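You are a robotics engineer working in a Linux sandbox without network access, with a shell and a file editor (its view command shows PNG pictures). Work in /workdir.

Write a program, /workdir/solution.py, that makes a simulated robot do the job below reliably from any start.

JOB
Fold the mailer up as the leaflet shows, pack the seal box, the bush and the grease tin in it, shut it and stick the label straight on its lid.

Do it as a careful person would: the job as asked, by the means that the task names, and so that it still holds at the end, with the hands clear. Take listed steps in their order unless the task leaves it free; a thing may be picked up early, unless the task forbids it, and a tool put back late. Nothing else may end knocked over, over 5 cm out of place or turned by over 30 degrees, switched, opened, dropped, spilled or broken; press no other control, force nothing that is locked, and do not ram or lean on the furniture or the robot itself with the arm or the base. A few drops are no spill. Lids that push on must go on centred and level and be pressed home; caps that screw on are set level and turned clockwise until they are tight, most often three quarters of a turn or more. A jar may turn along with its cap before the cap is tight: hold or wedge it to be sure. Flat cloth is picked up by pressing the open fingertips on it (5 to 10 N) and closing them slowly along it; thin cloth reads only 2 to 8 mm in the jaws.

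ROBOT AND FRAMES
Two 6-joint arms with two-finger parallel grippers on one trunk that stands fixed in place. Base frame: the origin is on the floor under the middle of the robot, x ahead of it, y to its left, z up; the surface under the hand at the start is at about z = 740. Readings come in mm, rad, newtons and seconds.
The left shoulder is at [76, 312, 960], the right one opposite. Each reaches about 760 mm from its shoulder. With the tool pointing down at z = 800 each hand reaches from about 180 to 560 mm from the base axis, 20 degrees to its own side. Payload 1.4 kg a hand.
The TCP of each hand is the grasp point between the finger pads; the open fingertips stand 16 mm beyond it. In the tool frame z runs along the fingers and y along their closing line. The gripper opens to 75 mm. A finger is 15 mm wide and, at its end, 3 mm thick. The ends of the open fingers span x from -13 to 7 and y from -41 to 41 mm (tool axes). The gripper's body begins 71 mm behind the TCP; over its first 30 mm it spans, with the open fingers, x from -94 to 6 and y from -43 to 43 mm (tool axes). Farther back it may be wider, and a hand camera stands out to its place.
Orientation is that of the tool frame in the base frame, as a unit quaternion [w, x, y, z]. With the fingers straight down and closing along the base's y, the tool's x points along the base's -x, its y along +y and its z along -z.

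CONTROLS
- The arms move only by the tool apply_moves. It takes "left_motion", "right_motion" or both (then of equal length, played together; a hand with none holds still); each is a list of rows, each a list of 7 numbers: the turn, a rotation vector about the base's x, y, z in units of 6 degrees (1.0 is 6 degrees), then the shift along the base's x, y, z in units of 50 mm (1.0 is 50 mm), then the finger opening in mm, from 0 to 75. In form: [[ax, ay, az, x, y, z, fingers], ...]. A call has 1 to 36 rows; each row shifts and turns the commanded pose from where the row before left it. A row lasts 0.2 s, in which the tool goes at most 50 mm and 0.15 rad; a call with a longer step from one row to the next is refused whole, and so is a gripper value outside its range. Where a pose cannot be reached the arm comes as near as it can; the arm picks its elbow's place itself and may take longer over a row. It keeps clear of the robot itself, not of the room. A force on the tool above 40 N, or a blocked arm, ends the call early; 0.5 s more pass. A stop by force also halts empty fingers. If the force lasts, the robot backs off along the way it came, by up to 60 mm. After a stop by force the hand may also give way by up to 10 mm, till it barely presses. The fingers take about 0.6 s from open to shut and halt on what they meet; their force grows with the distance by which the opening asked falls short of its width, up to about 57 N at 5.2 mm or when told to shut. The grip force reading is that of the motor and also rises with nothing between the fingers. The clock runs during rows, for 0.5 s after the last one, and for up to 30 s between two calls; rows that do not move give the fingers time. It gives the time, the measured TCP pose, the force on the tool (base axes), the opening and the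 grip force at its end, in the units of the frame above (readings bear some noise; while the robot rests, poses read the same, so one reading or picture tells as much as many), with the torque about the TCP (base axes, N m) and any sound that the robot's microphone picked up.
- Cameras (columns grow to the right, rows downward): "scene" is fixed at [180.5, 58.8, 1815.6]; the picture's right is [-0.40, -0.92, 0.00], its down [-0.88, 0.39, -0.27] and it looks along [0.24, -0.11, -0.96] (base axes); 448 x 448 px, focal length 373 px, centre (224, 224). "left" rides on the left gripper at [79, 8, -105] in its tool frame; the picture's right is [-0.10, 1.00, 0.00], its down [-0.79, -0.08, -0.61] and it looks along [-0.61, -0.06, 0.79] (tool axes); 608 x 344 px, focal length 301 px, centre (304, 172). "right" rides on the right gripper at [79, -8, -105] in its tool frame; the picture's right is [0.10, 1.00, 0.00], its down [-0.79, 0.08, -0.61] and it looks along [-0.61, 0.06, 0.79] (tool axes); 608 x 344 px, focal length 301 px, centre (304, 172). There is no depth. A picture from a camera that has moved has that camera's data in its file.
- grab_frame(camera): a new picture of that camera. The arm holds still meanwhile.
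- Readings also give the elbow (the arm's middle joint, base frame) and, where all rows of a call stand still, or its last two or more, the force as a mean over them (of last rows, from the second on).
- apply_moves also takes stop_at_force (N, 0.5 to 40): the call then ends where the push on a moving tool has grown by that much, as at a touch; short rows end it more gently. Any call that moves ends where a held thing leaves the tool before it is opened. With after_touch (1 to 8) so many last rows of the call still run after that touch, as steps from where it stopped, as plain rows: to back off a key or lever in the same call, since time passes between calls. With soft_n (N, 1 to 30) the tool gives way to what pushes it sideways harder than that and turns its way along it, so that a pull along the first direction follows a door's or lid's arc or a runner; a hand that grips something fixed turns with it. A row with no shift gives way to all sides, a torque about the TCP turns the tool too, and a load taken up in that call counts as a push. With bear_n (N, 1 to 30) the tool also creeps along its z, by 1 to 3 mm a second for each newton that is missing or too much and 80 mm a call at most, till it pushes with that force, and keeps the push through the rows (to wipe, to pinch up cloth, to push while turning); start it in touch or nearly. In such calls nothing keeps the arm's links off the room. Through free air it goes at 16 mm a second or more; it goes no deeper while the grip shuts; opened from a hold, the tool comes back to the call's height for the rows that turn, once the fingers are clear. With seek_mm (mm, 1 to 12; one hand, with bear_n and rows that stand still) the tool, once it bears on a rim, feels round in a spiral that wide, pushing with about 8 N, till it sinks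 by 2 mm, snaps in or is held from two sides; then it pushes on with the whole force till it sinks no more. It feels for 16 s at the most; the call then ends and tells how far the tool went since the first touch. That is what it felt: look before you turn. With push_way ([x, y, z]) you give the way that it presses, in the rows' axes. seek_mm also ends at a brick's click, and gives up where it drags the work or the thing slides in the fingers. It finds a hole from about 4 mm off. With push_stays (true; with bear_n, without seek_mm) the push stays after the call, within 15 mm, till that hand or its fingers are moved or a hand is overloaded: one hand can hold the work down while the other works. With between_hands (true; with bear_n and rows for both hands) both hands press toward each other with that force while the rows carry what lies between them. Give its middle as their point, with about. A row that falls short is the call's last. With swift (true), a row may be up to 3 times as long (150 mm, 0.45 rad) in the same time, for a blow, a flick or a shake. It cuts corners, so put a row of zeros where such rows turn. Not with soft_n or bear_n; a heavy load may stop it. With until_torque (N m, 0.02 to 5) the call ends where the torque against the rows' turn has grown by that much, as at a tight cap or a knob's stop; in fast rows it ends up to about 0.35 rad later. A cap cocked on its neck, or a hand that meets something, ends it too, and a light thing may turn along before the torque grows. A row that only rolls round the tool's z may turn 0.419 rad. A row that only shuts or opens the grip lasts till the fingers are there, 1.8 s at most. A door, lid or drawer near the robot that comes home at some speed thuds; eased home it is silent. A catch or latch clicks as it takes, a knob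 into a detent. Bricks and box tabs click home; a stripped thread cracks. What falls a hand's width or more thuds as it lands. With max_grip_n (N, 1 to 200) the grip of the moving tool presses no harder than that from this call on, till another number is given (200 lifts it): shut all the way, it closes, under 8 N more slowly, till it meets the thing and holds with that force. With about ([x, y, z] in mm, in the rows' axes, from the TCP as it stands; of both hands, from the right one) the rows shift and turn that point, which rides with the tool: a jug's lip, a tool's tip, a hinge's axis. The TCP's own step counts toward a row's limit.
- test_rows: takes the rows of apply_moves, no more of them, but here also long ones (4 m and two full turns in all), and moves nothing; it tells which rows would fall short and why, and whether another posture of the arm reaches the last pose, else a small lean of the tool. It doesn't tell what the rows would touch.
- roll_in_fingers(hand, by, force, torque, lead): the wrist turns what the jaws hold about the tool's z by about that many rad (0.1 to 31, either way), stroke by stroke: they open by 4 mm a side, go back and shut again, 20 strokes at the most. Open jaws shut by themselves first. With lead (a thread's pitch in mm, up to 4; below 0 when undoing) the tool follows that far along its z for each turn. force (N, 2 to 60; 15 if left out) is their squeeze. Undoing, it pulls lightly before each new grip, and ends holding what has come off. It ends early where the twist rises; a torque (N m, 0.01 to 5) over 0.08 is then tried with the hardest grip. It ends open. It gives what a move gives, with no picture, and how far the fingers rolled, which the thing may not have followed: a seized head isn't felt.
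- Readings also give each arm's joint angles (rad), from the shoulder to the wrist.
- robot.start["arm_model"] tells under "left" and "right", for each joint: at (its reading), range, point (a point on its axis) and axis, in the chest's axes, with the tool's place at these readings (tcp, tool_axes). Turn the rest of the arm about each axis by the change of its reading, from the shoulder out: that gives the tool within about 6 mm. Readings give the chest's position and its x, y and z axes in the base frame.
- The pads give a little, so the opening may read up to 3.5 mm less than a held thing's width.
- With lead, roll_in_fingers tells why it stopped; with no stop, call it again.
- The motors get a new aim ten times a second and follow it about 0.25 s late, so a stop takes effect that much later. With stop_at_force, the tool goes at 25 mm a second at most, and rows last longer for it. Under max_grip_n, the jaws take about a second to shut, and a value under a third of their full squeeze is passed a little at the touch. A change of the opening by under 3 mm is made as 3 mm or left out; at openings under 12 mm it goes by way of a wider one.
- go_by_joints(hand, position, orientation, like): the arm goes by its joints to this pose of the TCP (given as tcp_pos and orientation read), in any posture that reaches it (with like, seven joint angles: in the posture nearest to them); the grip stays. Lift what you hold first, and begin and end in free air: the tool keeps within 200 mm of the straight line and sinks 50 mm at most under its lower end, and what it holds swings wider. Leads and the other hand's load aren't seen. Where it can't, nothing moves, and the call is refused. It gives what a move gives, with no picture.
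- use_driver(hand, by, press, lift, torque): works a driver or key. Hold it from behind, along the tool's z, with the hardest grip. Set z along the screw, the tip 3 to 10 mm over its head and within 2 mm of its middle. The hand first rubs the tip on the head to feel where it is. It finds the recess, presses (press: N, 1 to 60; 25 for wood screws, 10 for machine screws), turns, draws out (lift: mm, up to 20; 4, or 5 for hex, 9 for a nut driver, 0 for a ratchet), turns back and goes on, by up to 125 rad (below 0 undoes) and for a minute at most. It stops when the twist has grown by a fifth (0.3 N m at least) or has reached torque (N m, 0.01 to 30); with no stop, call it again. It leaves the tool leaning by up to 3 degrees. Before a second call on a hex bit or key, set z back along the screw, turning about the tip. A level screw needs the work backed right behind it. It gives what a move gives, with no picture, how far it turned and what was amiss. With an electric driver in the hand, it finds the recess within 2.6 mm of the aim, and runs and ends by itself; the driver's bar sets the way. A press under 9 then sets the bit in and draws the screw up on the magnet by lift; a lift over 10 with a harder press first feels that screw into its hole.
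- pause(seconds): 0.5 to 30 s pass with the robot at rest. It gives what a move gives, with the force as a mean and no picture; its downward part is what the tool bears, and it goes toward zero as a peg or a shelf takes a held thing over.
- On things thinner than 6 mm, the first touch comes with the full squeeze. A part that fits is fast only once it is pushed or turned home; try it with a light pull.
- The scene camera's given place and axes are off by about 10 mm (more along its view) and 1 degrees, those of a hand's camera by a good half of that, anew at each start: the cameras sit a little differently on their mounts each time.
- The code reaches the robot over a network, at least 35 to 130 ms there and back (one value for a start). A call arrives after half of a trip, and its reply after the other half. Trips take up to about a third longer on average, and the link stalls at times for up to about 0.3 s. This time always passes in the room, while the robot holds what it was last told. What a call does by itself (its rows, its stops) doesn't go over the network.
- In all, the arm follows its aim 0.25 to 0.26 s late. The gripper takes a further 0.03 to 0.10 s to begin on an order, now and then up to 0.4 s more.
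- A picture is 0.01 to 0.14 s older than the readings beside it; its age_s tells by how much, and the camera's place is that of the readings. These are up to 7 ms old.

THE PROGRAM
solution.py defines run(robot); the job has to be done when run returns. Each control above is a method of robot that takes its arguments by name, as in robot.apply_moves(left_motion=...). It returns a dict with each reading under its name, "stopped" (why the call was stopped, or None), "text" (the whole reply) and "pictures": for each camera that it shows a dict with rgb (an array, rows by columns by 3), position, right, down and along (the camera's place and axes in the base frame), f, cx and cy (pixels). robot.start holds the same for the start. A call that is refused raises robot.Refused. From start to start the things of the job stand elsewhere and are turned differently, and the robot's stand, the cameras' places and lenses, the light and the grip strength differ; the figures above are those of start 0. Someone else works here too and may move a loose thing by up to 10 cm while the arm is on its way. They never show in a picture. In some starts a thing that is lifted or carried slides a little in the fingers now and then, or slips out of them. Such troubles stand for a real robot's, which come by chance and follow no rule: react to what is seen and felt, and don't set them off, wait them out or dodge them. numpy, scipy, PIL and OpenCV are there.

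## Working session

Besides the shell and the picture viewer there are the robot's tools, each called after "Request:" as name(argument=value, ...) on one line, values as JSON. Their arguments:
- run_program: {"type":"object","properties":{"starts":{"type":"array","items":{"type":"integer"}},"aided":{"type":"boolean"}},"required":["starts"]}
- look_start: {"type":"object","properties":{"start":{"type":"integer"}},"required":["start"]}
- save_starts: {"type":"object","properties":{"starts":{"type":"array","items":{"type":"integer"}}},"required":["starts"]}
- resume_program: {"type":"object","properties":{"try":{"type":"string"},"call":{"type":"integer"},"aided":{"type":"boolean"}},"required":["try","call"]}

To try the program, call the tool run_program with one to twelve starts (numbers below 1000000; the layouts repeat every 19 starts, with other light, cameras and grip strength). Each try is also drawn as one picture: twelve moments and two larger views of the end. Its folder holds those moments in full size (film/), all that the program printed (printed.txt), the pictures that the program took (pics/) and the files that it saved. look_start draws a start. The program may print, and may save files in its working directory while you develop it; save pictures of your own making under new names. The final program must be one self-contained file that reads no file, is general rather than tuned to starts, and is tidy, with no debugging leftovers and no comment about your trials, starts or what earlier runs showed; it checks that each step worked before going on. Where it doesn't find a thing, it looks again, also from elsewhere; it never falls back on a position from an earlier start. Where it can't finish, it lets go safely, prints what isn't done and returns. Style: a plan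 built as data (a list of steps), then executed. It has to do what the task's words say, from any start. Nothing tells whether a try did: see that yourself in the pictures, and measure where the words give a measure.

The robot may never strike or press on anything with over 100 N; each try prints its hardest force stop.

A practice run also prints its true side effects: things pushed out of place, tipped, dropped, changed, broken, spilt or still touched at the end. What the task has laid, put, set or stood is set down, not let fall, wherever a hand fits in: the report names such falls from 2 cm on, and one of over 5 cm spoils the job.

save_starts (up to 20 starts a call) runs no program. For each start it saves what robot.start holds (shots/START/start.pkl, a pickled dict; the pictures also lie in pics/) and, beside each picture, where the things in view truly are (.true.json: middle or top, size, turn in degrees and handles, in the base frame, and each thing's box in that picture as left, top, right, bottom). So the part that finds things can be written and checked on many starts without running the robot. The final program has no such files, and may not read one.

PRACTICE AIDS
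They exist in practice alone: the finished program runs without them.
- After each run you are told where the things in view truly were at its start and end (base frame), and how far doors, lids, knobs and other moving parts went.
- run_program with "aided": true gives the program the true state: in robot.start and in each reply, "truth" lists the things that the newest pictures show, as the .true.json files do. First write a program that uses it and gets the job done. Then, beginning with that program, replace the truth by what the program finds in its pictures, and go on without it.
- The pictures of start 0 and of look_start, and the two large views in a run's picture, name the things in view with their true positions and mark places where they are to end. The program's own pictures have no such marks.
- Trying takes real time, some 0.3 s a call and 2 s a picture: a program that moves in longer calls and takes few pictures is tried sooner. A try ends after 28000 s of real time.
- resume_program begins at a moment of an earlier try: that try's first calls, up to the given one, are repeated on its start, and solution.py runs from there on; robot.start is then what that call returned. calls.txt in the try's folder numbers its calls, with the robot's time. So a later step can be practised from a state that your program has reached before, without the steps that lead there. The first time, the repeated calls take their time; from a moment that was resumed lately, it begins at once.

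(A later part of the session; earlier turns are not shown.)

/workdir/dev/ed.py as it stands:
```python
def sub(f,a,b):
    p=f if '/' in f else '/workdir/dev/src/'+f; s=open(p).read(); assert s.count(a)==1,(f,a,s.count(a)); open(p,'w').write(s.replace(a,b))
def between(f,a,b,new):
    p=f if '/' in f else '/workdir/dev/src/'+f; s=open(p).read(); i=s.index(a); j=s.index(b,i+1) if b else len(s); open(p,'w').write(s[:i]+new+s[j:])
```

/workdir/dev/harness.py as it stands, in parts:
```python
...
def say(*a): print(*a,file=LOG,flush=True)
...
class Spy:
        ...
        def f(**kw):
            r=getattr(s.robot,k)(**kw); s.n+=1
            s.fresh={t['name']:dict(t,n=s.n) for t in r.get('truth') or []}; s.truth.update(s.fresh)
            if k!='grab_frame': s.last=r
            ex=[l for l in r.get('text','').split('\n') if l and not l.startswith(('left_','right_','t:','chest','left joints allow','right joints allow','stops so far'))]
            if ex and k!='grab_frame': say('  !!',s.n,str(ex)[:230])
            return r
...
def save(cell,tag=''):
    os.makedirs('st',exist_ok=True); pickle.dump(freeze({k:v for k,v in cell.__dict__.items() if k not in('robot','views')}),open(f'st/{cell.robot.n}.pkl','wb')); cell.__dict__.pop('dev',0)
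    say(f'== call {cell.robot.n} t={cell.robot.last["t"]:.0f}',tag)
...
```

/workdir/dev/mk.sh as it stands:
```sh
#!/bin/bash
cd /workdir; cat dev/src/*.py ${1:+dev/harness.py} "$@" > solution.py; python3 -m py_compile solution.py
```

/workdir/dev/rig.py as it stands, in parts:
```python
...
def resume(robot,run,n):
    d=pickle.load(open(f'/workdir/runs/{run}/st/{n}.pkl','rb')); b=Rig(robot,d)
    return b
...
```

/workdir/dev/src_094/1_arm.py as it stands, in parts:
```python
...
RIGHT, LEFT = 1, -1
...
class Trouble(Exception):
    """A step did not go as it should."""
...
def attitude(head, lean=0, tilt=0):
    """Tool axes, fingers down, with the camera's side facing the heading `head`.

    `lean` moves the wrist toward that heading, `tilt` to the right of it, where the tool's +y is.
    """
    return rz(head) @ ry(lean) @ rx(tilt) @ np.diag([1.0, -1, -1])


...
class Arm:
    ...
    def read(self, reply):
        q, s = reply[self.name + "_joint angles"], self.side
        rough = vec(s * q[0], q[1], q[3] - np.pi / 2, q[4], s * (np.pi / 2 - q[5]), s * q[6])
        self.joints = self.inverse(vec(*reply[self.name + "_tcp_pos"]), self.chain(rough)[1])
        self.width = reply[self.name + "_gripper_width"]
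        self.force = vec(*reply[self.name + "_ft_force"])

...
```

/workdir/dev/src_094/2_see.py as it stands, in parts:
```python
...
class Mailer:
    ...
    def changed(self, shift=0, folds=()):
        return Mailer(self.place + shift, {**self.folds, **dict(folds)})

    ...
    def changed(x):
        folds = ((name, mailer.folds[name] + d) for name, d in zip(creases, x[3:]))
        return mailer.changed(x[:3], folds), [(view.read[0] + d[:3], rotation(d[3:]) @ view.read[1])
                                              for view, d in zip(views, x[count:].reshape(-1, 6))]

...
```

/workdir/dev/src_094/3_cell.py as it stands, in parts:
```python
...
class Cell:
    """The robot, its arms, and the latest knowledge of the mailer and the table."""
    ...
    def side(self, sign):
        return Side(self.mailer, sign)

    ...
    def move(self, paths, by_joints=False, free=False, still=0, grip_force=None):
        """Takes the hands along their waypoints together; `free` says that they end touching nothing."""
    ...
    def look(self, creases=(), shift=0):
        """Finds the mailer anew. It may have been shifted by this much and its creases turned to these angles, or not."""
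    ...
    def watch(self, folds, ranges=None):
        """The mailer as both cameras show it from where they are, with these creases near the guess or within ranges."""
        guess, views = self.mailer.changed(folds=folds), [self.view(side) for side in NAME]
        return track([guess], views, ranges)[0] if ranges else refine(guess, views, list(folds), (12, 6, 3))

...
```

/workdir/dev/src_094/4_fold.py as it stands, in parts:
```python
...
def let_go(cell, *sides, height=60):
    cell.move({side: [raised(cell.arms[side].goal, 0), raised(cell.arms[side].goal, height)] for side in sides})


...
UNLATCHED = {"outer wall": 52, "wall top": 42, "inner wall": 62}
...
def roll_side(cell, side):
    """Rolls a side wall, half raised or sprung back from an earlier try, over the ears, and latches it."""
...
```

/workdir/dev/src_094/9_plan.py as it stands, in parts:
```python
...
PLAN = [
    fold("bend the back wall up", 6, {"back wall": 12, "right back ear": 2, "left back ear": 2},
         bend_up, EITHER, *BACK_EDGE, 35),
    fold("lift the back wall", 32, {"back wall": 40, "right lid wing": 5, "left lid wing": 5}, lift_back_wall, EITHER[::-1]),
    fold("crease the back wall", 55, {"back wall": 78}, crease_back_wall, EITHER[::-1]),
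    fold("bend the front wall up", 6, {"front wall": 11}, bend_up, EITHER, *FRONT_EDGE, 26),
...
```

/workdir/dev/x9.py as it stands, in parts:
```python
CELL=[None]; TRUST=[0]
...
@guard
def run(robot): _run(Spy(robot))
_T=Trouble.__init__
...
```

```bash
cd /workdir; cat dev/ed.py; python3 - <<'E'
exec(open('dev/ed.py').read())
between('4_fold.py','    latch_side(cell, side, frame, ((14, 45)',None,'''    latch_side(cell, side, frame, (8, 10))
    (let_go if first else free_front_wall)(cell, -side)
    if not cell.clicked:
        latch_side(cell, side, frame, (8, 11, 6))
    if not cell.clicked:
        cell.move({side: [frame.way((98, -6, 30), attitude(-90, 28), 75, pace=5)]}, still=2)
    let_go(cell, side, height=80)


def latch_side(cell, side, frame, grips):
    """Squeezes the inner wall's tabs across the floor, then strokes them down with these light grips till they click."""
    way = partial(astride, frame)
    cell.move({side: [way(14, 28, 5), way(14, 28)]})
    cell.move({side: [way(14, 0)]}, still=5, grip_force=45)
    if 32 < cell.arms[side].width < 64:
        raise Trouble("the inner wall has not gone over the ears")
    for force in grips:
        if cell.clicked:
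            break
        cell.move({side: [way(14, 16)] * 3 + [way(28, 16)]}, grip_force=200)
        cell.move({side: [way(28, 0)]}, still=8, grip_force=force)
        cell.move({side: [way(28, 0, min(25, 2.4 * force))] * 2 + [way(12, 0)]})
    cell.move({side: [way(14, 22)]}, still=2, grip_force=200)
''')
E
cat > dev/x10.py <<'E'
W=['right outer wall','right wall top','right inner wall','front wall','back wall']
@guard
def run(robot):
    c=resume(robot,95,412,19); CELL[0]=c; s=RIGHT; f=c.side(s); way=partial(astride,f)
    watch(c,W,(RIGHT,LEFT))
    latch_side(c,s,f,()); let_go(c,-s); latch_side(c,s,f,())
    c.move({s: [f.way((98, -6, 30), attitude(-90, 28), 75, pace=5)]}, still=2); let_go(c,s,height=80)
    c.mailer = c.mailer.changed(folds={f"right {name}": angle for name, angle in UNLATCHED.items()})
    Cell.move=traced2; k=[s.title for s in PLAN].index('roll the right inner wall in'); c.look(PLAN[k].creases); save(c,'unlatched')
    global latch_side
    _ls=latch_side
    def latch_side(*a):
        watch(c,W,(RIGHT,)); _ls(*a); Cell.move=traced2
    roll_side(c,s); c.look(PLAN[k].creases)
E
sed -i 's/^    global latch_side$//; s/^def run(robot):/def run(robot):\n    global latch_side/' dev/x10.py
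dev/mk.sh dev/x9.py dev/x10.py
```

```text
def sub(f,a,b):
    p=f if '/' in f else '/workdir/dev/src/'+f; s=open(p).read(); assert s.count(a)==1,(f,a,s.count(a)); open(p,'w').write(s.replace(a,b))
def between(f,a,b,new):
    p=f if '/' in f else '/workdir/dev/src/'+f; s=open(p).read(); i=s.index(a); j=s.index(b,i+1) if b else len(s); open(p,'w').write(s[:i]+new+s[j:])
```

Request:
resume_program(try="runs/095_start19", call=412, aided=true)

```text
start 19: the program ran to its end; ended at 830 s after 57 calls; force stops 0; side effects: none; picture: runs/098_start19/film.png
truly, at the start (base frame, mm): mailer middle [348.0, -16.0, 741.0], turned -110.0 degrees; seal box middle [540.0, 325.0, 748.0], turned 172.0 degrees; mailer inside top [352.0, -17.0, 743.0], turned -110.0 degrees; bush middle [264.0, 166.0, 749.0], turned 145.0 degrees; grease tin middle [518.0, 162.0, 749.0], turned 98.0 degrees; label middle [490.0, -373.0, 815.0], turned -111.0 degrees; mailer left inner wall middle [411.0, 159.0, 741.0], turned to 0.0 degrees (shut 90.0, open 0.0); mailer left front ear middle [308.0, 117.0, 741.0], turned to -0.0 degrees (shut 90.0, open 0.0); mailer left wall top middle [400.0, 129.0, 741.0], turned to 0.0 degrees (shut 90.0, open 0.0); mailer left outer wall middle [389.0, 98.0, 741.0], turned to -0.0 degrees (shut 90.0, open 0.0); mailer right outer wall middle [307.0, -129.0, 741.0], turned to -0.0 degrees (shut 90.0, open 0.0); mailer right wall top middle [296.0, -160.0, 741.0], turned to 0.0 degrees (shut 90.0, open 0.0); mailer right inner wall middle [285.0, -191.0, 741.0], turned to 0.0 degrees (shut 90.0, open 0.0); mailer right front ear middle [233.0, -93.0, 741.0], turned to -0.0 degrees (shut 90.0, open 0.0); mailer right back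 ear middle [388.0, -148.0, 741.0], turned to 0.0 degrees (shut 90.0, open 0.0); mailer front wall middle [270.0, 12.0, 741.0], turned to 0.0 degrees (shut 90.0, open 0.0)
truly, at the end (base frame, mm): mailer middle [427.0, 16.0, 741.0], turned -97.0 degrees; seal box middle [487.0, 447.0, 748.0], turned -154.0 degrees; mailer inside top [431.0, 15.0, 743.0], turned -97.0 degrees; bush middle [365.0, 443.0, 749.0], turned 107.0 degrees; grease tin middle [286.0, 519.0, 749.0], turned 83.0 degrees; label middle [490.0, -373.0, 815.0], turned -111.0 degrees; mailer left lid wing middle [493.0, 110.0, 854.0], turned to 11.2 degrees (shut 90.0, open 0.0); mailer right lid wing middle [475.0, -91.0, 853.0], turned to -1.3 degrees (shut 90.0, open 0.0); mailer right wall top middle [417.0, -71.0, 801.0], turned to 80.4 degrees (shut 90.0, open 0.0); mailer tuck flap middle [490.0, 9.0, 931.0], turned to -0.3 degrees (shut 90.0, open 0.0); mailer right outer wall middle [417.0, -75.0, 771.0], turned to 89.6 degrees (shut 90.0, open 0.0); mailer right inner wall middle [418.0, -67.0, 773.0], turned to 98.8 degrees (shut 90.0, open 0.0); mailer right front ear middle [386.0, -68.0, 771.0], turned to 89.5 degrees (shut 90.0, open 0.0); mailer right back ear middle [448.0, -75.0, 771.0], turned to 89.5 degrees (shut 90.0, open 0.0); mailer left front ear middle [405.0, 103.0, 771.0], turned to 97.1 degrees (shut 90.0, open 0.0); mailer left back ear middle [468.0, 96.0, 771.0], turned to 98.2 degrees (shut 90.0, open 0.0)
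truly, parts that move: mailer left inner wall turns from 90 (shut) to 0 (open) degrees: 0 at the start, 0 to 0.1 on the way, 0.1 at the end; mailer left front ear turns from 90 (shut) to 0 (open) degrees: -0 at the start, -0 to 116.9 on the way, 97.1 at the end; mailer left wall top turns from 90 (shut) to 0 (open) degrees: 0 at the start, 0 to 0 on the way, -0 at the end; mailer left outer wall turns from 90 (shut) to 0 (open) degrees: -0 at the start, -0 to 0.2 on the way, 0.1 at the end; mailer right outer wall turns from 90 (shut) to 0 (open) degrees: -0 at the start, -0 to 90.2 on the way, 89.6 at the end; mailer right wall top turns from 90 (shut) to 0 (open) degrees: 0 at the start, 0 to 98.2 on the way, 80.4 at the end; mailer right inner wall turns from 90 (shut) to 0 (open) degrees: 0 at the start, 0 to 104.7 on the way, 98.8 at the end; mailer right front ear turns from 90 (shut) to 0 (open) degrees: -0 at the start, -0 to 89.7 on the way, 89.5 at the end
```

```bash
cd /workdir; cat runs/098_start19/log.txt | cut -c1-170
```

```text
415 r [80 -4 15] w 28 row=89.8 rwt=98.2 riw=61.2 fw=88.9 bw=86.3 g 2 F [ 0  0 -1] [431  12 741 -97   0]
418 r [83 -4 16] w 9 row=89.8 rwt=75.6 riw=104.7 fw=91.1 bw=88.7 g 42 F [2 0 2] [432  17 741 -97   0]
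421 r [82 -5 14] w 22 row=89.7 rwt=77.3 riw=101.8 fw=91.2 bw=88.8 g 0 F [-1  0  0] [432  17 741 -97   0]
424 l [-65   2 116] w 32 row=89.6 rwt=78.1 riw=101.0 fw=90.1 bw=82.8 g 0 F [-1  2  0] [430  18 741 -97   0]
427 r [80 -7 11] w 28 row=89.6 rwt=78.1 riw=101.0 fw=90.1 bw=82.8 g 0 F [-1  1  0] [430  18 741 -97   0]
430 r [88 -6 13] w 9 row=89.7 rwt=79.2 riw=101.2 fw=89.8 bw=82.8 g 42 F [0 0 0] [429  14 742 -97   0]
433 r [82 -4 15] w 22 row=89.6 rwt=79.0 riw=100.2 fw=89.6 bw=82.8 g 0 F [0 0 1] [429  14 741 -97   0]
436 r [98 -6 30] w 75 row=89.6 rwt=79.0 riw=100.2 fw=89.6 bw=82.8 g 0 F [0 0 1] [429  14 741 -97   0]
439 r [ 99  -5 109] w 75 row=89.6 rwt=79.0 riw=100.2 bw=82.8 g 0 F [ 2 -1 -1] [429  14 741 -97   0]
   446 at [429  14 -97] err [ 0.2 -0.  -0.2] share 0.92 fw=-99/89 bw=-99/83 rfe=90/90 rbe=89/90 rlw=-1/-1 row=90/90 rwt=79/82 riw=100/98 
== call 446 t=785 unlatched
   aim l [ 1.  -0.5 -1.5] -0.1
   453 watch fw=86.3/86.7 bw=86.8/85.5 w 75 35 [-0.7 -1.5  0.1]
456 r [ 84 -11   9] w 28 row=89.6 rwt=79.2 riw=99.9 fw=86.3 bw=86.9 g 0 F [0 0 0] [428  14 741 -97   0]
  !! 457 ['heard: click, click']
458 r [88 -8 12] w 9 row=90.2 rwt=80.4 riw=100.0 fw=86.5 bw=87.2 g 41 F [0 0 0] [428  15 741 -97   0]
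460 r [83 -7 14] w 22 row=89.6 rwt=80.4 riw=98.8 fw=86.6 bw=87.3 g 0 F [-2  0  0] [428  15 741 -97   0]
   469 at [427  16 -97] err [0.5 0.  0. ] share 0.92 fw=-99/87 bw=-99/88 rfe=90/90 rbe=90/90 rlw=-1/-1 row=90/90 rwt=80/82 riw=99/98 
```

```bash
cd /workdir; python3 - <<'E'
exec(open('dev/ed.py').read())
sub('/workdir/dev/x10.py',"latch_side(c,s,f,()); let_go(c,-s); latch_side(c,s,f,())","c.move({s:[way(14,28,5),way(14,28)]}); c.move({s:[way(14,20)]},still=5); c.move({s:[way(14,23)]},still=2); let_go(c,-s)")
E
dev/mk.sh dev/x9.py dev/x10.py
```

```text
(no output)
```

Request:
resume_program(try="runs/095_start19", call=412, aided=true)

```text
start 19: the program ran to its end; ended at 876 s after 90 calls; force stops 0; side effects: none; picture: runs/099_start19/film.png
truly, at the start (base frame, mm): mailer middle [348.0, -16.0, 741.0], turned -110.0 degrees; seal box middle [540.0, 325.0, 748.0], turned 172.0 degrees; mailer inside top [352.0, -17.0, 743.0], turned -110.0 degrees; bush middle [264.0, 166.0, 749.0], turned 145.0 degrees; grease tin middle [518.0, 162.0, 749.0], turned 98.0 degrees; label middle [490.0, -373.0, 815.0], turned -111.0 degrees; mailer left inner wall middle [411.0, 159.0, 741.0], turned to 0.0 degrees (shut 90.0, open 0.0); mailer left front ear middle [308.0, 117.0, 741.0], turned to -0.0 degrees (shut 90.0, open 0.0); mailer left wall top middle [400.0, 129.0, 741.0], turned to 0.0 degrees (shut 90.0, open 0.0); mailer left outer wall middle [389.0, 98.0, 741.0], turned to -0.0 degrees (shut 90.0, open 0.0); mailer right outer wall middle [307.0, -129.0, 741.0], turned to -0.0 degrees (shut 90.0, open 0.0); mailer right wall top middle [296.0, -160.0, 741.0], turned to 0.0 degrees (shut 90.0, open 0.0); mailer right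 inner wall middle [285.0, -191.0, 741.0], turned to 0.0 degrees (shut 90.0, open 0.0); mailer right front ear middle [233.0, -93.0, 741.0], turned to -0.0 degrees (shut 90.0, open 0.0); mailer right back ear middle [388.0, -148.0, 741.0], turned to 0.0 degrees (shut 90.0, open 0.0); mailer front wall middle [270.0, 12.0, 741.0], turned to 0.0 degrees (shut 90.0, open 0.0)
truly, at the end (base frame, mm): mailer middle [431.0, 11.0, 741.0], turned -95.0 degrees; seal box middle [487.0, 447.0, 748.0], turned -154.0 degrees; mailer inside top [435.0, 11.0, 743.0], turned -95.0 degrees; bush middle [365.0, 443.0, 749.0], turned 107.0 degrees; grease tin middle [286.0, 519.0, 749.0], turned 83.0 degrees; label middle [490.0, -373.0, 815.0], turned -111.0 degrees; mailer left lid wing middle [505.0, 105.0, 853.0], turned to 11.0 degrees (shut 90.0, open 0.0); mailer right lid wing middle [490.0, -96.0, 852.0], turned to -1.1 degrees (shut 90.0, open 0.0); mailer right wall top middle [422.0, -76.0, 801.0], turned to 77.4 degrees (shut 90.0, open 0.0); mailer left front ear middle [405.0, 99.0, 772.0], turned to 96.5 degrees (shut 90.0, open 0.0); mailer right outer wall middle [422.0, -79.0, 771.0], turned to 89.6 degrees (shut 90.0, open 0.0); mailer left back ear middle [473.0, 92.0, 772.0], turned to 97.7 degrees (shut 90.0, open 0.0); mailer right inner wall middle [423.0, -72.0, 773.0], turned to 101.8 degrees (shut 90.0, open 0.0); mailer tuck flap middle [510.0, 4.0, 929.0], turned to -0.3 degrees (shut 90.0, open 0.0); mailer right front ear middle [388.0, -73.0, 772.0], turned to 89.4 degrees (shut 90.0, open 0.0); mailer right back ear middle [456.0, -79.0, 772.0], turned to 89.4 degrees (shut 90.0, open 0.0)
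truly, parts that move: mailer left inner wall turns from 90 (shut) to 0 (open) degrees: 0 at the start, 0 to 0.1 on the way, 0.1 at the end; mailer left front ear turns from 90 (shut) to 0 (open) degrees: -0 at the start, -0 to 121.5 on the way, 96.5 at the end; mailer left wall top turns from 90 (shut) to 0 (open) degrees: 0 at the start, 0 to 0 on the way, 0 at the end; mailer left outer wall turns from 90 (shut) to 0 (open) degrees: -0 at the start, -0 to 0.2 on the way, 0.1 at the end; mailer right outer wall turns from 90 (shut) to 0 (open) degrees: -0 at the start, -0 to 90.4 on the way, 89.6 at the end; mailer right wall top turns from 90 (shut) to 0 (open) degrees: 0 at the start, 0 to 98.2 on the way, 77.4 at the end; mailer right inner wall turns from 90 (shut) to 0 (open) degrees: 0 at the start, 0 to 110.6 on the way, 101.8 at the end; mailer right front ear turns from 90 (shut) to 0 (open) degrees: -0 at the start, -0 to 90.5 on the way, 89.4 at the end
```

```bash
cd /workdir; cat runs/099_start19/log.txt | cut -c1-170; cat dev/src/6_pack.py
```

```text
415 r [80 -4 15] w 28 row=89.8 rwt=98.2 riw=61.2 fw=88.9 bw=86.3 g 2 F [ 0  0 -1] [431  12 741 -97   0]
  !! 416 ['stopped in row 2 (right hand): the held thing left the tool; the commanded pose is now the measured one']
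419 r [80 -4 16] w 19 row=89.3 rwt=77.3 riw=92.1 fw=82.4 bw=82.5 g 5 F [ 0  0 -1] [432  16 741 -97   0]
422 r [78 -4 16] w 23 row=88.9 rwt=79.1 riw=86.3 fw=82.3 bw=82.6 g 1 F [-1  0  0] [432  16 742 -97   0]
425 l [-60   1 110] w 32 row=88.9 rwt=79.1 riw=86.3 fw=82.3 bw=82.4 g 0 F [0 0 1] [432  16 742 -97   0]
428 r [98 -6 30] w 75 row=51.6 rwt=52.8 riw=49.5 fw=77.2 bw=81.1 g 0 F [ 0 -1  0] [428   9 741 -96   0]
431 r [ 98  -6 110] w 75 row=51.6 rwt=52.8 riw=49.5 g 0 F [0 0 1] [428   9 741 -96   0]
   438 at [428   9 -96] err [-0.7 -0.7 -0.4] share 0.9 fw=-99/78 bw=-99/81 rfe=88/86 rbe=88/92 rlw=-1/-1 row=52/51 rwt=53/42 riw=50/60 
== call 438 t=780 unlatched
   aim l [ 1.3  0.2 -1.4] -0.1
   445 watch fw=84.9/85.9 bw=85.2/84.8 w 75 36 [-0.9 -0.9  0.1]
   448 watch fw=87.3/88.0 bw=87.8/86.6 w 75 32 [ 0.1 -0.6  0. ]
452 r [76 -7 11] w 28 row=88.9 rwt=85.9 riw=79.2 fw=90.2 bw=90.8 g 0 F [1 0 1] [428  16 741 -96   0]
454 r [80 -7 11] w 9 row=90.0 rwt=69.5 riw=110.6 fw=91.1 bw=91.4 g 41 F [ 4 -1  0] [428  17 742 -96   0]
456 r [81 -7 27] w 16 row=89.8 rwt=69.6 riw=107.3 fw=91.3 bw=91.4 g 0 F [ 2 -1  0] [428  17 741 -96   0]
458 r [80 -6 28] w 9 row=90.0 rwt=69.4 riw=110.6 fw=91.3 bw=91.4 g 22 F [ 2 -1  0] [428  17 741 -96   0]
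460 r [80 -6 27] w 9 row=90.0 rwt=70.0 riw=110.1 fw=91.3 bw=91.4 g 22 F [-2  5 -7] [428  17 741 -96   0]
462 r [79 -6 28] w 16 row=89.4 rwt=70.5 riw=101.7 fw=91.4 bw=91.4 g 0 F [ 3 -1  2] [428  17 741 -96   0]
464 r [80 -5 28] w 9 row=90.0 rwt=69.4 riw=110.6 fw=91.4 bw=91.4 g 13 F [ 2  1 -1] [428  17 741 -96   0]
466 r [80 -7  9] w 9 row=90.0 rwt=69.6 riw=110.4 fw=91.4 bw=91.4 g 11 F [1 1 0] [428  17 741 -96   0]
468 r [79 -8 11] w 22 row=89.5 rwt=69.7 riw=103.8 fw=91.4 bw=91.4 g 0 F [1 0 0] [428  17 741 -96   0]
471 r [81 -9 11] w 28 row=88.6 rwt=71.1 riw=90.3 fw=82.5 bw=82.5 g 1 F [ 0 -1 -1] [427   6 744 -95   1]
473 r [88 -7 12] w 8 row=89.9 rwt=69.6 riw=110.4 fw=82.1 bw=82.3 g 43 F [0 0 0] [428   9 745 -96   1]
475 r [85 -7 26] w 16 row=89.4 rwt=71.1 riw=102.7 fw=81.9 bw=82.2 g 1 F [-1  1  0] [428   7 754 -96  12]
477 r [87 -6 27] w 9 row=89.9 rwt=69.5 riw=110.5 fw=81.9 bw=82.0 g 5 F [0 0 0] [428  10 753 -96  11]
479 r [ 91 -11  10] w 9 row=90.0 rwt=71.3 riw=108.8 fw=82.2 bw=82.2 g 5 F [-1  0  0] [428   6 745 -95   2]
481 r [85 -7 27] w 16 row=89.8 rwt=69.5 riw=109.1 fw=82.1 bw=82.0 g 0 F [-1  0  2] [429   7 741 -95   0]
483 r [86 -6 28] w 9 row=89.9 rwt=69.7 riw=110.4 fw=82.1 g 24 F [ 1 -1 -1] [430  11 742 -96   0]
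485 r [85 -4 26] w 9 row=89.7 rwt=75.0 riw=105.2 fw=82.4 g 24 F [ 0  1 -4] [431  12 742 -95   0]
487 r [84 -6 28] w 16 row=89.7 rwt=74.8 riw=104.3 fw=82.4 g 0 F [-1  0  1] [431  12 741 -95   0]
489 r [85 -5 29] w 9 row=89.7 rwt=75.0 riw=105.2 fw=82.4 g 9 F [0 0 0] [430  12 742 -95   0]
491 r [86 -6 18] w 9 row=89.7 rwt=78.1 riw=102.2 fw=82.5 bw=82.6 g 8 F [-2  2 -5] [431  11 742 -95   0]
493 r [81 -7 14] w 22 row=89.6 rwt=77.4 riw=101.8 fw=82.5 bw=82.6 g 0 F [-1 -1  0] [431  11 741 -95   0]
   502 at [431  11 -95] err [-0.6  0.5 -0.9] share 0.9 fw=-99/83 bw=-99/83 rfe=89/90 rbe=89/90 rlw=-1/-1 row=90/90 rwt=77/82 riw=102/98 


# ---------------------------------------------------------------- the parts

def column(points, top):
    return np.concatenate([np.c_[points, np.full(len(points), TABLE + z)] for z in np.linspace(4, top, 2 + int(top) // 25)])


def part_rim(name, place):
    """Points round a part's footprint."""
    if name != "seal box":
        return ring(place, PARTS[name].size[1] / 2)
    return place[:2] + (ring(vec(0, 0), 50).clip((-35, -23), (35, 23)) @ rz(place[2])[:2, :2].T)


def obstacles(cell, without=None):
    """Points on the mailer and the loose parts."""
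    loose = [column(part_rim(name, place), 18) for name, place in cell.parts.items() if name != without]
    card = cell.mailer.surface(10)
    return np.concatenate(loose + [card[card[:, 2] > TABLE + 6]])


def grasp_at(name, place, heading, lean, tilt=0):
    opening = PARTS[name].width + 22
    height = 3.5 + 7 * abs(sind(lean)) + 0.4 * opening * abs(sind(tilt))
    return Way(vec(*place[:2], TABLE + height), attitude(heading, lean, tilt), opening, pace=12)


def choose_grasp(cell, name, leans, tilts=(0,)):
    """The hand and the heading, lean and tilt with which it takes a part most freely; None if there is no room."""
    place, points, options = cell.parts[name], obstacles(cell, name), []
    headings = place[2] % 180 + vec(0, 180) if name == "seal box" else np.arange(45, 316, 15)
    side = LEFT if place[1] > -60 else RIGHT
    for pose in product(headings, leans, tilts):
        grasp = grasp_at(name, place, *pose)
        room = min(cell.arms[side].room(grasp), cell.arms[side].room(raised(grasp, 45)), 3 * hand_gap(grasp, points),
                   2 * cell.table.gap(hand_points(grasp)))
        options.append((min(room, 30) - 0.02 * abs(pose[0] - 195) - 0.05 * abs(pose[1] - 20) - abs(pose[2]), room, pose))
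    _, room, pose = max(options)
    return (side, pose) if room > 6 else None


def sight_part(cell, name, side):
    """Where this hand's camera sees a part lying on the table; None if it does not."""
    return spot_part(name, [cell.view(side)], lambda middle: cell.table.gap(vec((*middle, TABLE))) > 10)


def look_at_part(cell, name, side, pose):
    """Looks at a part from as steeply above as the arm allows. Tells whether it still lies where it did."""
    place, (heading, lean, tilt) = cell.parts[name], pose
    hovers = [withdrawn(grasp_at(name, place, heading, angle, slant), 85)
              for slant in (tilt, 2 * tilt) for angle in np.linspace(min(lean, 0), lean, 4)]
    cell.travel({side: max(hovers, key=lambda way: min(cell.arms[side].room(way), 10))}, still=1)
    seen = sight_part(cell, name, side)
    cell.parts[name] = find_part(cell, name) if seen is None else seen
    return seen is not None and norm(seen[:2] - place[:2]) < 25 and (name != "seal box" or abs(wrap(seen[2] - place[2], 180)) < 12)


def find_part(cell, name):
    """Looks for a part all over the table."""
    for side in LEFT, RIGHT:
        for way in lookouts(side)[::-1]:
            if hand_gap(way, obstacles(cell)) > 45:
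                cell.travel({side: way}, still=1)
                place = sight_part(cell, name, side)
                if place is not None:
                    return place
    raise Trouble(f"the {name} is not to be seen")


def lift(cell, name, side, pose):
    """Grips a part and lifts it a little. Tells whether it has come along."""
    place, (heading, lean, tilt) = cell.parts[name], pose
    grasp = grasp_at(name, place, heading + wrap(place[2] - heading, 180) * (name == "seal box"), lean, tilt)
    cell.move({side: [raised(grasp, 30, 20)]}, free=True)
    cell.move({side: [raised(grasp, 28), grasp]}, still=1)
    cell.move({side: [grasp._replace(grip=0)]}, still=8, grip_force=PARTS[name].force)
    cell.held_part = side, name, grasp
    if cell.grips(side, name):
        cell.move({side: [raised(grasp._replace(grip=0), 35, 12)]}, free=True)
    if not cell.grips(side, name):
        cell.move({side: [grasp._replace(grip=0)] + [grasp] * 4 + [withdrawn(grasp, 45)]}, grip_force=200)
    return bool(cell.held_part)


def pick(cell, name, leans, tilts=(0,)):
    """Takes a part off the table. Returns the hand with its heading, lean and tilt, or None if there is no room."""
    for _ in range(8):
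        choice = choose_grasp(cell, name, leans, tilts)
        if choice is None:
            return None
        cell.park(-choice[0])
        if look_at_part(cell, name, *choice) and lift(cell, name, *choice):
            del cell.parts[name]
            return choice
    raise Trouble(f"the {name} is not to be got hold of")


def set_down(cell, side, way, height):
    """Lowers what a hand holds from this height till it stands, lets go and rises again."""
    arm = cell.arms[side]
    held = way._replace(grip=0)
    cell.move({side: [raised(held, height, 20)]}, free=True)
    cell.move({side: [raised(held, height - 2), raised(held, 12, 10), raised(held, -2, 4)]}, still=1)
    cell.held_part = None
    loose = raised(way, -1, 10)._replace(grip=arm.width + 9)
    cell.move({side: [loose] * 4 + [raised(loose, 25, 10), raised(loose, height + 15, 20)]}, grip_force=200)


def put_in(cell, name, side=LEFT):
    """Sets the held part down in its place in the mailer."""
    part = PARTS[name]
    height = grasp_at(name, (0, 0), 0, part.lean).tip[2] - TABLE + CARD

    def target(frame, v=part.place[1]):
        return frame.way((part.place[0] * frame.sign, v, height), attitude(-90, part.lean), 0)

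    cell.travel({side: raised(target(cell.side(side), -25), 125)}, still=1)
    if cell.grips(side, name):
        set_down(cell, side, target(cell.aim(side)), 78)


def distance_to(spots, points):
    return norm(spots[:, None, :2] - points[:, :2]).min(1, initial=500)


def move_aside(cell, name):
    """Moves a part to where it is out of the way and easy to take for packing."""
    choice = pick(cell, name, range(-55, 51, 15), (0, -7, 7, -11, 11))
    if choice is None:
        raise Trouble(f"there is no room to take the {name}")
    side, (_, lean, tilt) = choice
    arm, spots = cell.arms[side], block(np.arange(260, 561, 20), -side * np.arange(160, 581, 20), (TABLE,))
    rooms = np.min([distance_to(spots, cell.keep_clear) - 55, distance_to(spots, obstacles(cell)) - 60,
                    cell.table.gap(spots[:, None]) - 55, cell.table.behind_edge(spots) - 60], 0)
    merits, options = rooms.clip(max=30) - 0.03 * norm(spots[:, :2] - (430, -330 * side)), []
    for k, heading in product(np.argsort(-merits)[:120], 180 - side * vec(0, 25)):
        room = min(arm.room(raised(grasp_at(name, spots[k], heading, *pose), height))
                   for pose in ((lean, tilt), (PARTS[name].lean, 0)) for height in (0, 60))
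        options.append((merits[k] + 3 * min(room, 20), *spots[k, :2], heading))
    place = vec(*max(options)[1:])
    way = grasp_at(name, place, place[2], lean, tilt)._replace(grip=0)
    cell.travel({side: raised(way, 40, 25)}, still=1)
    if cell.grips(side, name):
        set_down(cell, side, way, 30)
    else:
        place = find_part(cell, name)
    cell.parts[name] = place


def pack(cell, name):
    for _ in range(3):
        choice = pick(cell, name, (PARTS[name].lean,))
        if choice:
            return put_in(cell, name, choice[0])
        move_aside(cell, name)


def packed(cell, name):
    """Whether the part is seen in the mailer. If it has got lost on its way there, it is looked for."""
    if sum(area_inside(name, cell.mailer, view) for view in cell.views) > 0.45 * PARTS[name].width ** 2:
        cell.parts.pop(name, None)
    elif name not in cell.parts:
        place = find_part(cell, name)
        if (np.abs((place - cell.mailer.place)[:2] @ cell.mailer.axes[:2, :2]) > (85, 54)).any():
            cell.parts[name] = place
    return name not in cell.parts
```

```bash
cd /workdir; sed -i "s/'w',round(ar.width),\*\[f\"{short(k)}={T/'w',round(ar.width,1),*[f\"{short(k)}={T/" dev/harness.py; cat > dev/x10.py <<'E'
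W=['right outer wall','right wall top','right inner wall','front wall','back wall']
class Done(Exception): pass
def latch_side(c,s,f,grips):
    save(c,'before latch'); way=partial(astride,f); watch(c,W,(RIGHT,))
    c.move({s:[way(14,28,5),way(14,28)]}); c.move({s:[way(14,0)]},still=5,grip_force=45)
    for g in 10,9.3,8.6,7.8:
        c.move({s:[way(14,18)]*2+[way(40,18)]},grip_force=200); c.move({s:[way(40,g)._replace(pace=20)]},still=3); say('gap',g)
        for h,p in (28,4),(16,8),(8,12),(8,20),(10,0):
            c.move({s:[way(h,g,p,5)]})
            if c.clicked: raise Done
    raise Done
@guard
def run(robot):
    c=resume(robot,99,438,19); CELL[0]=c
    with suppress(Done): roll_side(c,RIGHT)
E
dev/mk.sh dev/x9.py dev/x10.py
```

```text
(no output)
```

Request:
resume_program(try="runs/099_start19", call=438, aided=true)

```text
start 19: the program ran to its end; ended at 818 s after 22 calls; force stops 0; side effects: pk mailer right side is still touched; pk mailer right inner is still touched; pk mailer left front ear is still touched; pk mailer left back ear is still touched; picture: runs/100_start19/film.png
truly, at the start (base frame, mm): mailer middle [348.0, -16.0, 741.0], turned -110.0 degrees; seal box middle [540.0, 325.0, 748.0], turned 172.0 degrees; mailer inside top [352.0, -17.0, 743.0], turned -110.0 degrees; bush middle [264.0, 166.0, 749.0], turned 145.0 degrees; grease tin middle [518.0, 162.0, 749.0], turned 98.0 degrees; label middle [490.0, -373.0, 815.0], turned -111.0 degrees; mailer left inner wall middle [411.0, 159.0, 741.0], turned to 0.0 degrees (shut 90.0, open 0.0); mailer left front ear middle [308.0, 117.0, 741.0], turned to -0.0 degrees (shut 90.0, open 0.0); mailer left wall top middle [400.0, 129.0, 741.0],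 turned to 0.0 degrees (shut 90.0, open 0.0); mailer left outer wall middle [389.0, 98.0, 741.0], turned to -0.0 degrees (shut 90.0, open 0.0); mailer right outer wall middle [307.0, -129.0, 741.0], turned to -0.0 degrees (shut 90.0, open 0.0); mailer right wall top middle [296.0, -160.0, 741.0], turned to 0.0 degrees (shut 90.0, open 0.0); mailer right inner wall middle [285.0, -191.0, 741.0], turned to 0.0 degrees (shut 90.0, open 0.0); mailer right front ear middle [233.0, -93.0, 741.0], turned to -0.0 degrees (shut 90.0, open 0.0); mailer right back ear middle [388.0, -148.0, 741.0], turned to 0.0 degrees (shut 90.0, open 0.0); mailer front wall middle [270.0, 12.0, 741.0], turned to 0.0 degrees (shut 90.0, open 0.0)
truly, at the end (base frame, mm): mailer middle [428.0, 15.0, 741.0], turned -96.0 degrees; mailer inside top [432.0, 15.0, 743.0], turned -96.0 degrees; grease tin middle [286.0, 519.0, 749.0], turned 83.0 degrees; label middle [490.0, -373.0, 815.0], turned -111.0 degrees; mailer right inner wall middle [419.0, -68.0, 773.0], turned to 99.3 degrees (shut 90.0, open 0.0); mailer right outer wall middle [419.0, -75.0, 771.0], turned to 89.7 degrees (shut 90.0, open 0.0); mailer right front ear middle [389.0, -69.0, 770.0], turned to 89.5 degrees (shut 90.0, open 0.0); mailer right wall top middle [419.0, -72.0, 801.0], turned to 80.7 degrees (shut 90.0, open 0.0); mailer left front ear middle [403.0, 95.0, 770.0], turned to 116.8 degrees (shut 90.0, open 0.0); mailer left back ear middle [468.0, 88.0, 769.0], turned to 118.7 degrees (shut 90.0, open 0.0); mailer left lid wing middle [486.0, 111.0, 853.0], turned to 11.2 degrees (shut 90.0, open 0.0); mailer left outer wall middle [440.0, 135.0, 742.0], turned to 0.2 degrees (shut 90.0, open 0.0); mailer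 back wall middle [481.0, 10.0, 771.0], turned to 91.3 degrees (shut 90.0, open 0.0); mailer front wall middle [374.0, 21.0, 771.0], turned to 89.6 degrees (shut 90.0, open 0.0); mailer right lid wing middle [470.0, -90.0, 853.0], turned to -1.1 degrees (shut 90.0, open 0.0); mailer lid middle [480.0, 10.0, 853.0], turned to -0.9 degrees (shut 90.0, open 0.0)
truly, parts that move: mailer left inner wall turns from 90 (shut) to 0 (open) degrees: 0 at the start, 0 to 0.1 on the way, 0.1 at the end; mailer left front ear turns from 90 (shut) to 0 (open) degrees: -0 at the start, -0 to 116.8 on the way, 116.8 at the end; mailer left wall top turns from 90 (shut) to 0 (open) degrees: 0 at the start, 0 to 0 on the way, -0 at the end; mailer left outer wall turns from 90 (shut) to 0 (open) degrees: -0 at the start, -0 to 0.2 on the way, 0.2 at the end; mailer right outer wall turns from 90 (shut) to 0 (open) degrees: -0 at the start, -0 to 90.4 on the way, 89.7 at the end; mailer right wall top turns from 90 (shut) to 0 (open) degrees: 0 at the start, 0 to 98.2 on the way, 80.7 at the end; mailer right inner wall turns from 90 (shut) to 0 (open) degrees: 0 at the start, 0 to 108.2 on the way, 99.3 at the end; mailer right front ear turns from 90 (shut) to 0 (open) degrees: -0 at the start, -0 to 90.4 on the way, 89.5 at the end
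```

```bash
cd /workdir; cat runs/100_start19/log.txt | cut -c1-170
```

```text
   aim l [ 2.3 -0.4 -1.5] -0.2
   445 watch fw=84.6/85.1 bw=85.7/84.5 w 75 36 [-0.6 -0.7  0. ]
   448 watch fw=86.8/87.5 bw=87.8/86.5 w 75 32 [ 0.3 -0.9  0.1]
== call 450 t=810 before latch
452 r [77 -8  9] w 29.0 row=88.8 rwt=85.0 riw=78.5 fw=88.5 bw=90.2 g 0 F [ 0 -1  0] [428  14 741 -96   0]
454 r [82 -7 10] w 8.6 row=89.9 rwt=72.0 riw=108.2 fw=89.5 bw=91.3 g 42 F [ 3 -1  0] [428  16 742 -96   0]
456 r [83 -7 39] w 17.6 row=89.7 rwt=74.8 riw=104.3 bw=91.3 g 0 F [0 0 0] [428  16 741 -96   0]
458 r [82 -6 39] w 9.7 row=89.7 rwt=75.4 riw=103.8 bw=91.3 g 3 F [ 2 -2  2] [428  15 741 -96   0]
gap 10
  !! 459 ['heard: click, click']
460 r [82 -6 29] w 9.8 row=89.7 rwt=80.7 riw=99.3 fw=89.6 bw=91.3 g 3 F [ 2  1 -4] [428  15 741 -96   0]
```

```bash
cd /workdir; cat > dev/x10.py <<'E'
W=['right outer wall','right wall top','right inner wall','front wall','back wall']
@guard
def run(robot):
    c=resume(robot,95,412,19); CELL[0]=c; s=RIGHT; way=partial(astride,c.side(s)); watch(c,W,(RIGHT,))
    c.move({s:[way(14,28,5),way(14,28)]}); c.move({s:[way(14,0)._replace(pace=20)]},still=5,grip_force=200)
    for g in 10,9.3,8.6,7.8:
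        c.move({s:[way(14,22)._replace(pace=20)]*2+[way(40,22)]},grip_force=200); c.move({s:[way(40,g)._replace(pace=20)]},still=3); say('gap',g)
        for h,p in (28,4),(16,8),(8,12),(8,20),(10,0):
            c.move({s:[way(h,g,p,5)]})
            if c.clicked: return
E
dev/mk.sh dev/x9.py dev/x10.py
```

```text
(no output)
```

Request:
resume_program(try="runs/095_start19", call=412, aided=true)

```text
start 19: the program ran to its end; ended at 782 s after 24 calls; force stops 0; side effects: pk mailer right side is still touched; pk mailer right inner is still touched; pk mailer left front ear is still touched; pk mailer left back ear is still touched; picture: runs/101_start19/film.png
truly, at the start (base frame, mm): mailer middle [348.0, -16.0, 741.0], turned -110.0 degrees; seal box middle [540.0, 325.0, 748.0], turned 172.0 degrees; mailer inside top [352.0, -17.0, 743.0], turned -110.0 degrees; bush middle [264.0, 166.0, 749.0], turned 145.0 degrees; grease tin middle [518.0, 162.0, 749.0], turned 98.0 degrees; label middle [490.0, -373.0, 815.0], turned -111.0 degrees; mailer left inner wall middle [411.0, 159.0, 741.0], turned to 0.0 degrees (shut 90.0, open 0.0); mailer left front ear middle [308.0, 117.0, 741.0], turned to -0.0 degrees (shut 90.0, open 0.0); mailer left wall top middle [400.0, 129.0, 741.0], turned to 0.0 degrees (shut 90.0, open 0.0); mailer left outer wall middle [389.0, 98.0, 741.0], turned to -0.0 degrees (shut 90.0, open 0.0); mailer right outer wall middle [307.0, -129.0, 741.0], turned to -0.0 degrees (shut 90.0, open 0.0); mailer right wall top middle [296.0, -160.0, 741.0], turned to 0.0 degrees (shut 90.0, open 0.0); mailer right inner wall middle [285.0, -191.0, 741.0], turned to 0.0 degrees (shut 90.0, open 0.0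); mailer right front ear middle [233.0, -93.0, 741.0], turned to -0.0 degrees (shut 90.0, open 0.0); mailer right back ear middle [388.0, -148.0, 741.0], turned to 0.0 degrees (shut 90.0, open 0.0); mailer front wall middle [270.0, 12.0, 741.0], turned to 0.0 degrees (shut 90.0, open 0.0)
truly, at the end (base frame, mm): mailer middle [432.0, 17.0, 741.0], turned -97.0 degrees; mailer inside top [436.0, 17.0, 743.0], turned -97.0 degrees; grease tin middle [286.0, 519.0, 749.0], turned 83.0 degrees; label middle [490.0, -373.0, 815.0], turned -111.0 degrees; mailer right front ear middle [392.0, -66.0, 769.0], turned to 89.5 degrees (shut 90.0, open 0.0); mailer right inner wall middle [422.0, -67.0, 773.0], turned to 99.4 degrees (shut 90.0, open 0.0); mailer right outer wall middle [421.0, -73.0, 771.0], turned to 89.7 degrees (shut 90.0, open 0.0); mailer right wall top middle [421.0, -70.0, 801.0], turned to 81.0 degrees (shut 90.0, open 0.0); mailer left back ear middle [475.0, 88.0, 770.0], turned to 121.1 degrees (shut 90.0, open 0.0); mailer left front ear middle [409.0, 97.0, 769.0], turned to 117.9 degrees (shut 90.0, open 0.0); mailer left lid wing middle [495.0, 111.0, 854.0], turned to 11.2 degrees (shut 90.0, open 0.0); mailer left outer wall middle [446.0, 137.0, 742.0], turned to 0.2 degrees (shut 90.0, open 0.0); mailer back wall middle [486.0, 11.0, 771.0], turned to 89.4 degrees (shut 90.0, open 0.0); mailer front wall middle [379.0, 24.0, 771.0], turned to 91.3 degrees (shut 90.0, open 0.0); mailer lid middle [487.0, 10.0, 853.0], turned to -0.7 degrees (shut 90.0, open 0.0); mailer right lid wing middle [475.0, -90.0, 853.0], turned to -1.3 degrees (shut 90.0, open 0.0)
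truly, parts that move: mailer left inner wall turns from 90 (shut) to 0 (open) degrees: 0 at the start, 0 to 0 on the way, 0 at the end; mailer left front ear turns from 90 (shut) to 0 (open) degrees: -0 at the start, -0 to 117.9 on the way, 117.9 at the end; mailer left wall top turns from 90 (shut) to 0 (open) degrees: 0 at the start, 0 to 0 on the way, 0 at the end; mailer left outer wall turns from 90 (shut) to 0 (open) degrees: -0 at the start, -0 to 0.2 on the way, 0.2 at the end; mailer right outer wall turns from 90 (shut) to 0 (open) degrees: -0 at the start, -0 to 90 on the way, 89.7 at the end; mailer right wall top turns from 90 (shut) to 0 (open) degrees: 0 at the start, 0 to 98.2 on the way, 81 at the end; mailer right inner wall turns from 90 (shut) to 0 (open) degrees: 0 at the start, 0 to 109.9 on the way, 99.4 at the end; mailer right front ear turns from 90 (shut) to 0 (open) degrees: -0 at the start, -0 to 90.2 on the way, 89.5 at the end
```

```bash
cd /workdir; cat runs/101_start19/log.txt | cut -c1-170
```

```text
414 r [80 -4 15] w 27.8 row=89.8 rwt=98.2 riw=61.2 fw=88.9 bw=86.3 g 2 F [ 0  0 -1] [431  12 741 -97   0]
416 r [85 -3 16] w 8.4 row=90.0 rwt=70.2 riw=109.9 fw=91.0 bw=88.9 g 58 F [ 2  0 -1] [432  17 741 -97   0]
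418 r [82 -7 38] w 22.4 row=89.9 rwt=69.5 riw=109.0 fw=91.0 bw=88.9 g 0 F [0 0 1] [432  17 741 -97   0]
420 r [85 -6 40] w 10.6 row=89.9 rwt=69.4 riw=109.1 fw=91.1 bw=89.0 g 0 F [1 0 0] [432  17 741 -97   0]
gap 10
422 r [85 -9 22] w 9.4 row=89.8 rwt=76.2 riw=104.0 fw=91.3 bw=88.9 g 24 F [ 3 -1 -4] [432  17 741 -97   0]
424 r [ 86 -14   5] w 9.6 row=89.7 rwt=79.1 riw=101.2 fw=91.3 bw=89.1 g 2 F [ 1  1 -6] [432  17 741 -97   0]
426 r [ 86 -15   4] w 9.6 row=89.7 rwt=79.2 riw=101.0 fw=91.3 bw=89.1 g 1 F [ -1   4 -18] [432  17 741 -97   0]
428 r [ 89 -18  -1] w 9.6 row=89.7 rwt=79.2 riw=101.0 fw=91.3 bw=89.1 g 1 F [ -1   2 -26] [432  17 741 -97   0]
430 r [ 85 -13   7] w 9.7 row=89.7 rwt=79.3 riw=101.0 fw=91.3 bw=89.2 g 1 F [ 0  2 -1] [432  17 741 -97   0]
432 r [82 -5 37] w 21.7 row=89.6 rwt=79.1 riw=100.0 fw=91.3 bw=89.2 g 0 F [0 0 1] [432  17 741 -97   0]
434 r [84 -5 38] w 9.7 row=89.7 rwt=79.7 riw=100.0 fw=91.3 bw=89.3 g 3 F [1 0 1] [432  17 741 -97   0]
gap 9.3
  !! 435 ['heard: click, click']
436 r [85 -8 20] w 9.5 row=89.7 rwt=81.0 riw=99.4 fw=91.3 bw=89.4 g 2 F [ 0  0 -2] [432  17 741 -97   0]
```

```bash
cd /workdir; cat > dev/x10.py <<'E'
W=['right outer wall','right wall top','right inner wall','front wall','back wall']
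@guard
def run(robot):
    c=resume(robot,95,412,19); CELL[0]=c; s=RIGHT; way=partial(astride,c.side(s)); watch(c,W,(RIGHT,))
    c.move({s:[way(14,28,5),way(14,28)]})
    for g in 9.2,8.6,9.2,8:
        c.move({s:[way(38,26)]},grip_force=200); c.move({s:[way(38,g)._replace(pace=20)]},still=3); say('gap',g)
        for h,p in (30,3),(20,6),(12,8),(12,0):
            c.move({s:[way(h,g,p,5)]})
            if c.clicked: return
        c.move({s:[way(14,26)._replace(pace=20)]},still=2)
E
dev/mk.sh dev/x9.py dev/x10.py
```

```text
(no output)
```

Request:
resume_program(try="runs/095_start19", call=412, aided=true)

```text
start 19: the program ran to its end; ended at 788 s after 40 calls; force stops 0; side effects: pk mailer right side is still touched; pk mailer right inner is still touched; pk mailer left front ear is still touched; pk mailer left back ear is still touched; picture: runs/102_start19/film.png
truly, at the start (base frame, mm): mailer middle [348.0, -16.0, 741.0], turned -110.0 degrees; seal box middle [540.0, 325.0, 748.0], turned 172.0 degrees; mailer inside top [352.0, -17.0, 743.0], turned -110.0 degrees; bush middle [264.0, 166.0, 749.0], turned 145.0 degrees; grease tin middle [518.0, 162.0, 749.0], turned 98.0 degrees; label middle [490.0, -373.0, 815.0], turned -111.0 degrees; mailer left inner wall middle [411.0, 159.0, 741.0], turned to 0.0 degrees (shut 90.0, open 0.0); mailer left front ear middle [308.0, 117.0, 741.0], turned to -0.0 degrees (shut 90.0, open 0.0); mailer left wall top middle [400.0, 129.0, 741.0], turned to 0.0 degrees (shut 90.0, open 0.0); mailer left outer wall middle [389.0, 98.0, 741.0], turned to -0.0 degrees (shut 90.0, open 0.0); mailer right outer wall middle [307.0, -129.0, 741.0], turned to -0.0 degrees (shut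 90.0, open 0.0); mailer right wall top middle [296.0, -160.0, 741.0], turned to 0.0 degrees (shut 90.0, open 0.0); mailer right inner wall middle [285.0, -191.0, 741.0], turned to 0.0 degrees (shut 90.0, open 0.0); mailer right front ear middle [233.0, -93.0, 741.0], turned to -0.0 degrees (shut 90.0, open 0.0); mailer right back ear middle [388.0, -148.0, 741.0], turned to 0.0 degrees (shut 90.0, open 0.0); mailer front wall middle [270.0, 12.0, 741.0], turned to 0.0 degrees (shut 90.0, open 0.0)
truly, at the end (base frame, mm): mailer middle [432.0, 18.0, 741.0], turned -97.0 degrees; mailer inside top [436.0, 17.0, 743.0], turned -97.0 degrees; grease tin middle [286.0, 519.0, 749.0], turned 83.0 degrees; label middle [490.0, -373.0, 815.0], turned -111.0 degrees; mailer right outer wall middle [420.0, -73.0, 771.0], turned to 89.6 degrees (shut 90.0, open 0.0); mailer right inner wall middle [421.0, -66.0, 773.0], turned to 100.0 degrees (shut 90.0, open 0.0); mailer right front ear middle [388.0, -65.0, 772.0], turned to 89.5 degrees (shut 90.0, open 0.0); mailer right wall top middle [421.0, -69.0, 801.0], turned to 80.4 degrees (shut 90.0, open 0.0); mailer left back ear middle [475.0, 96.0, 772.0], turned to 100.3 degrees (shut 90.0, open 0.0); mailer left front ear middle [409.0, 106.0, 772.0], turned to 96.8 degrees (shut 90.0, open 0.0); mailer left lid wing middle [506.0, 110.0, 853.0], turned to 11.2 degrees (shut 90.0, open 0.0); mailer left outer wall middle [447.0, 137.0, 742.0], turned to 0.6 degrees (shut 90.0, open 0.0); mailer back wall middle [488.0, 11.0, 771.0], turned to 84.2 degrees (shut 90.0, open 0.0); mailer front wall middle [375.0, 25.0, 771.0], turned to 84.6 degrees (shut 90.0, open 0.0); mailer lid middle [497.0, 9.0, 852.0], turned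 to -1.0 degrees (shut 90.0, open 0.0); mailer right lid wing middle [485.0, -91.0, 853.0], turned to -1.3 degrees (shut 90.0, open 0.0)
truly, parts that move: mailer left inner wall turns from 90 (shut) to 0 (open) degrees: 0 at the start, 0 to 0 on the way, 0 at the end; mailer left front ear turns from 90 (shut) to 0 (open) degrees: -0 at the start, -0 to 120.5 on the way, 96.8 at the end; mailer left wall top turns from 90 (shut) to 0 (open) degrees: 0 at the start, 0 to 0 on the way, 0 at the end; mailer left outer wall turns from 90 (shut) to 0 (open) degrees: -0 at the start, -0 to 3.7 on the way, 0.6 at the end; mailer right outer wall turns from 90 (shut) to 0 (open) degrees: -0 at the start, -0 to 90.4 on the way, 89.6 at the end; mailer right wall top turns from 90 (shut) to 0 (open) degrees: 0 at the start, 0 to 98.2 on the way, 80.4 at the end; mailer right inner wall turns from 90 (shut) to 0 (open) degrees: 0 at the start, 0 to 111.6 on the way, 100 at the end; mailer right front ear turns from 90 (shut) to 0 (open) degrees: -0 at the start, -0 to 90 on the way, 89.5 at the end
```

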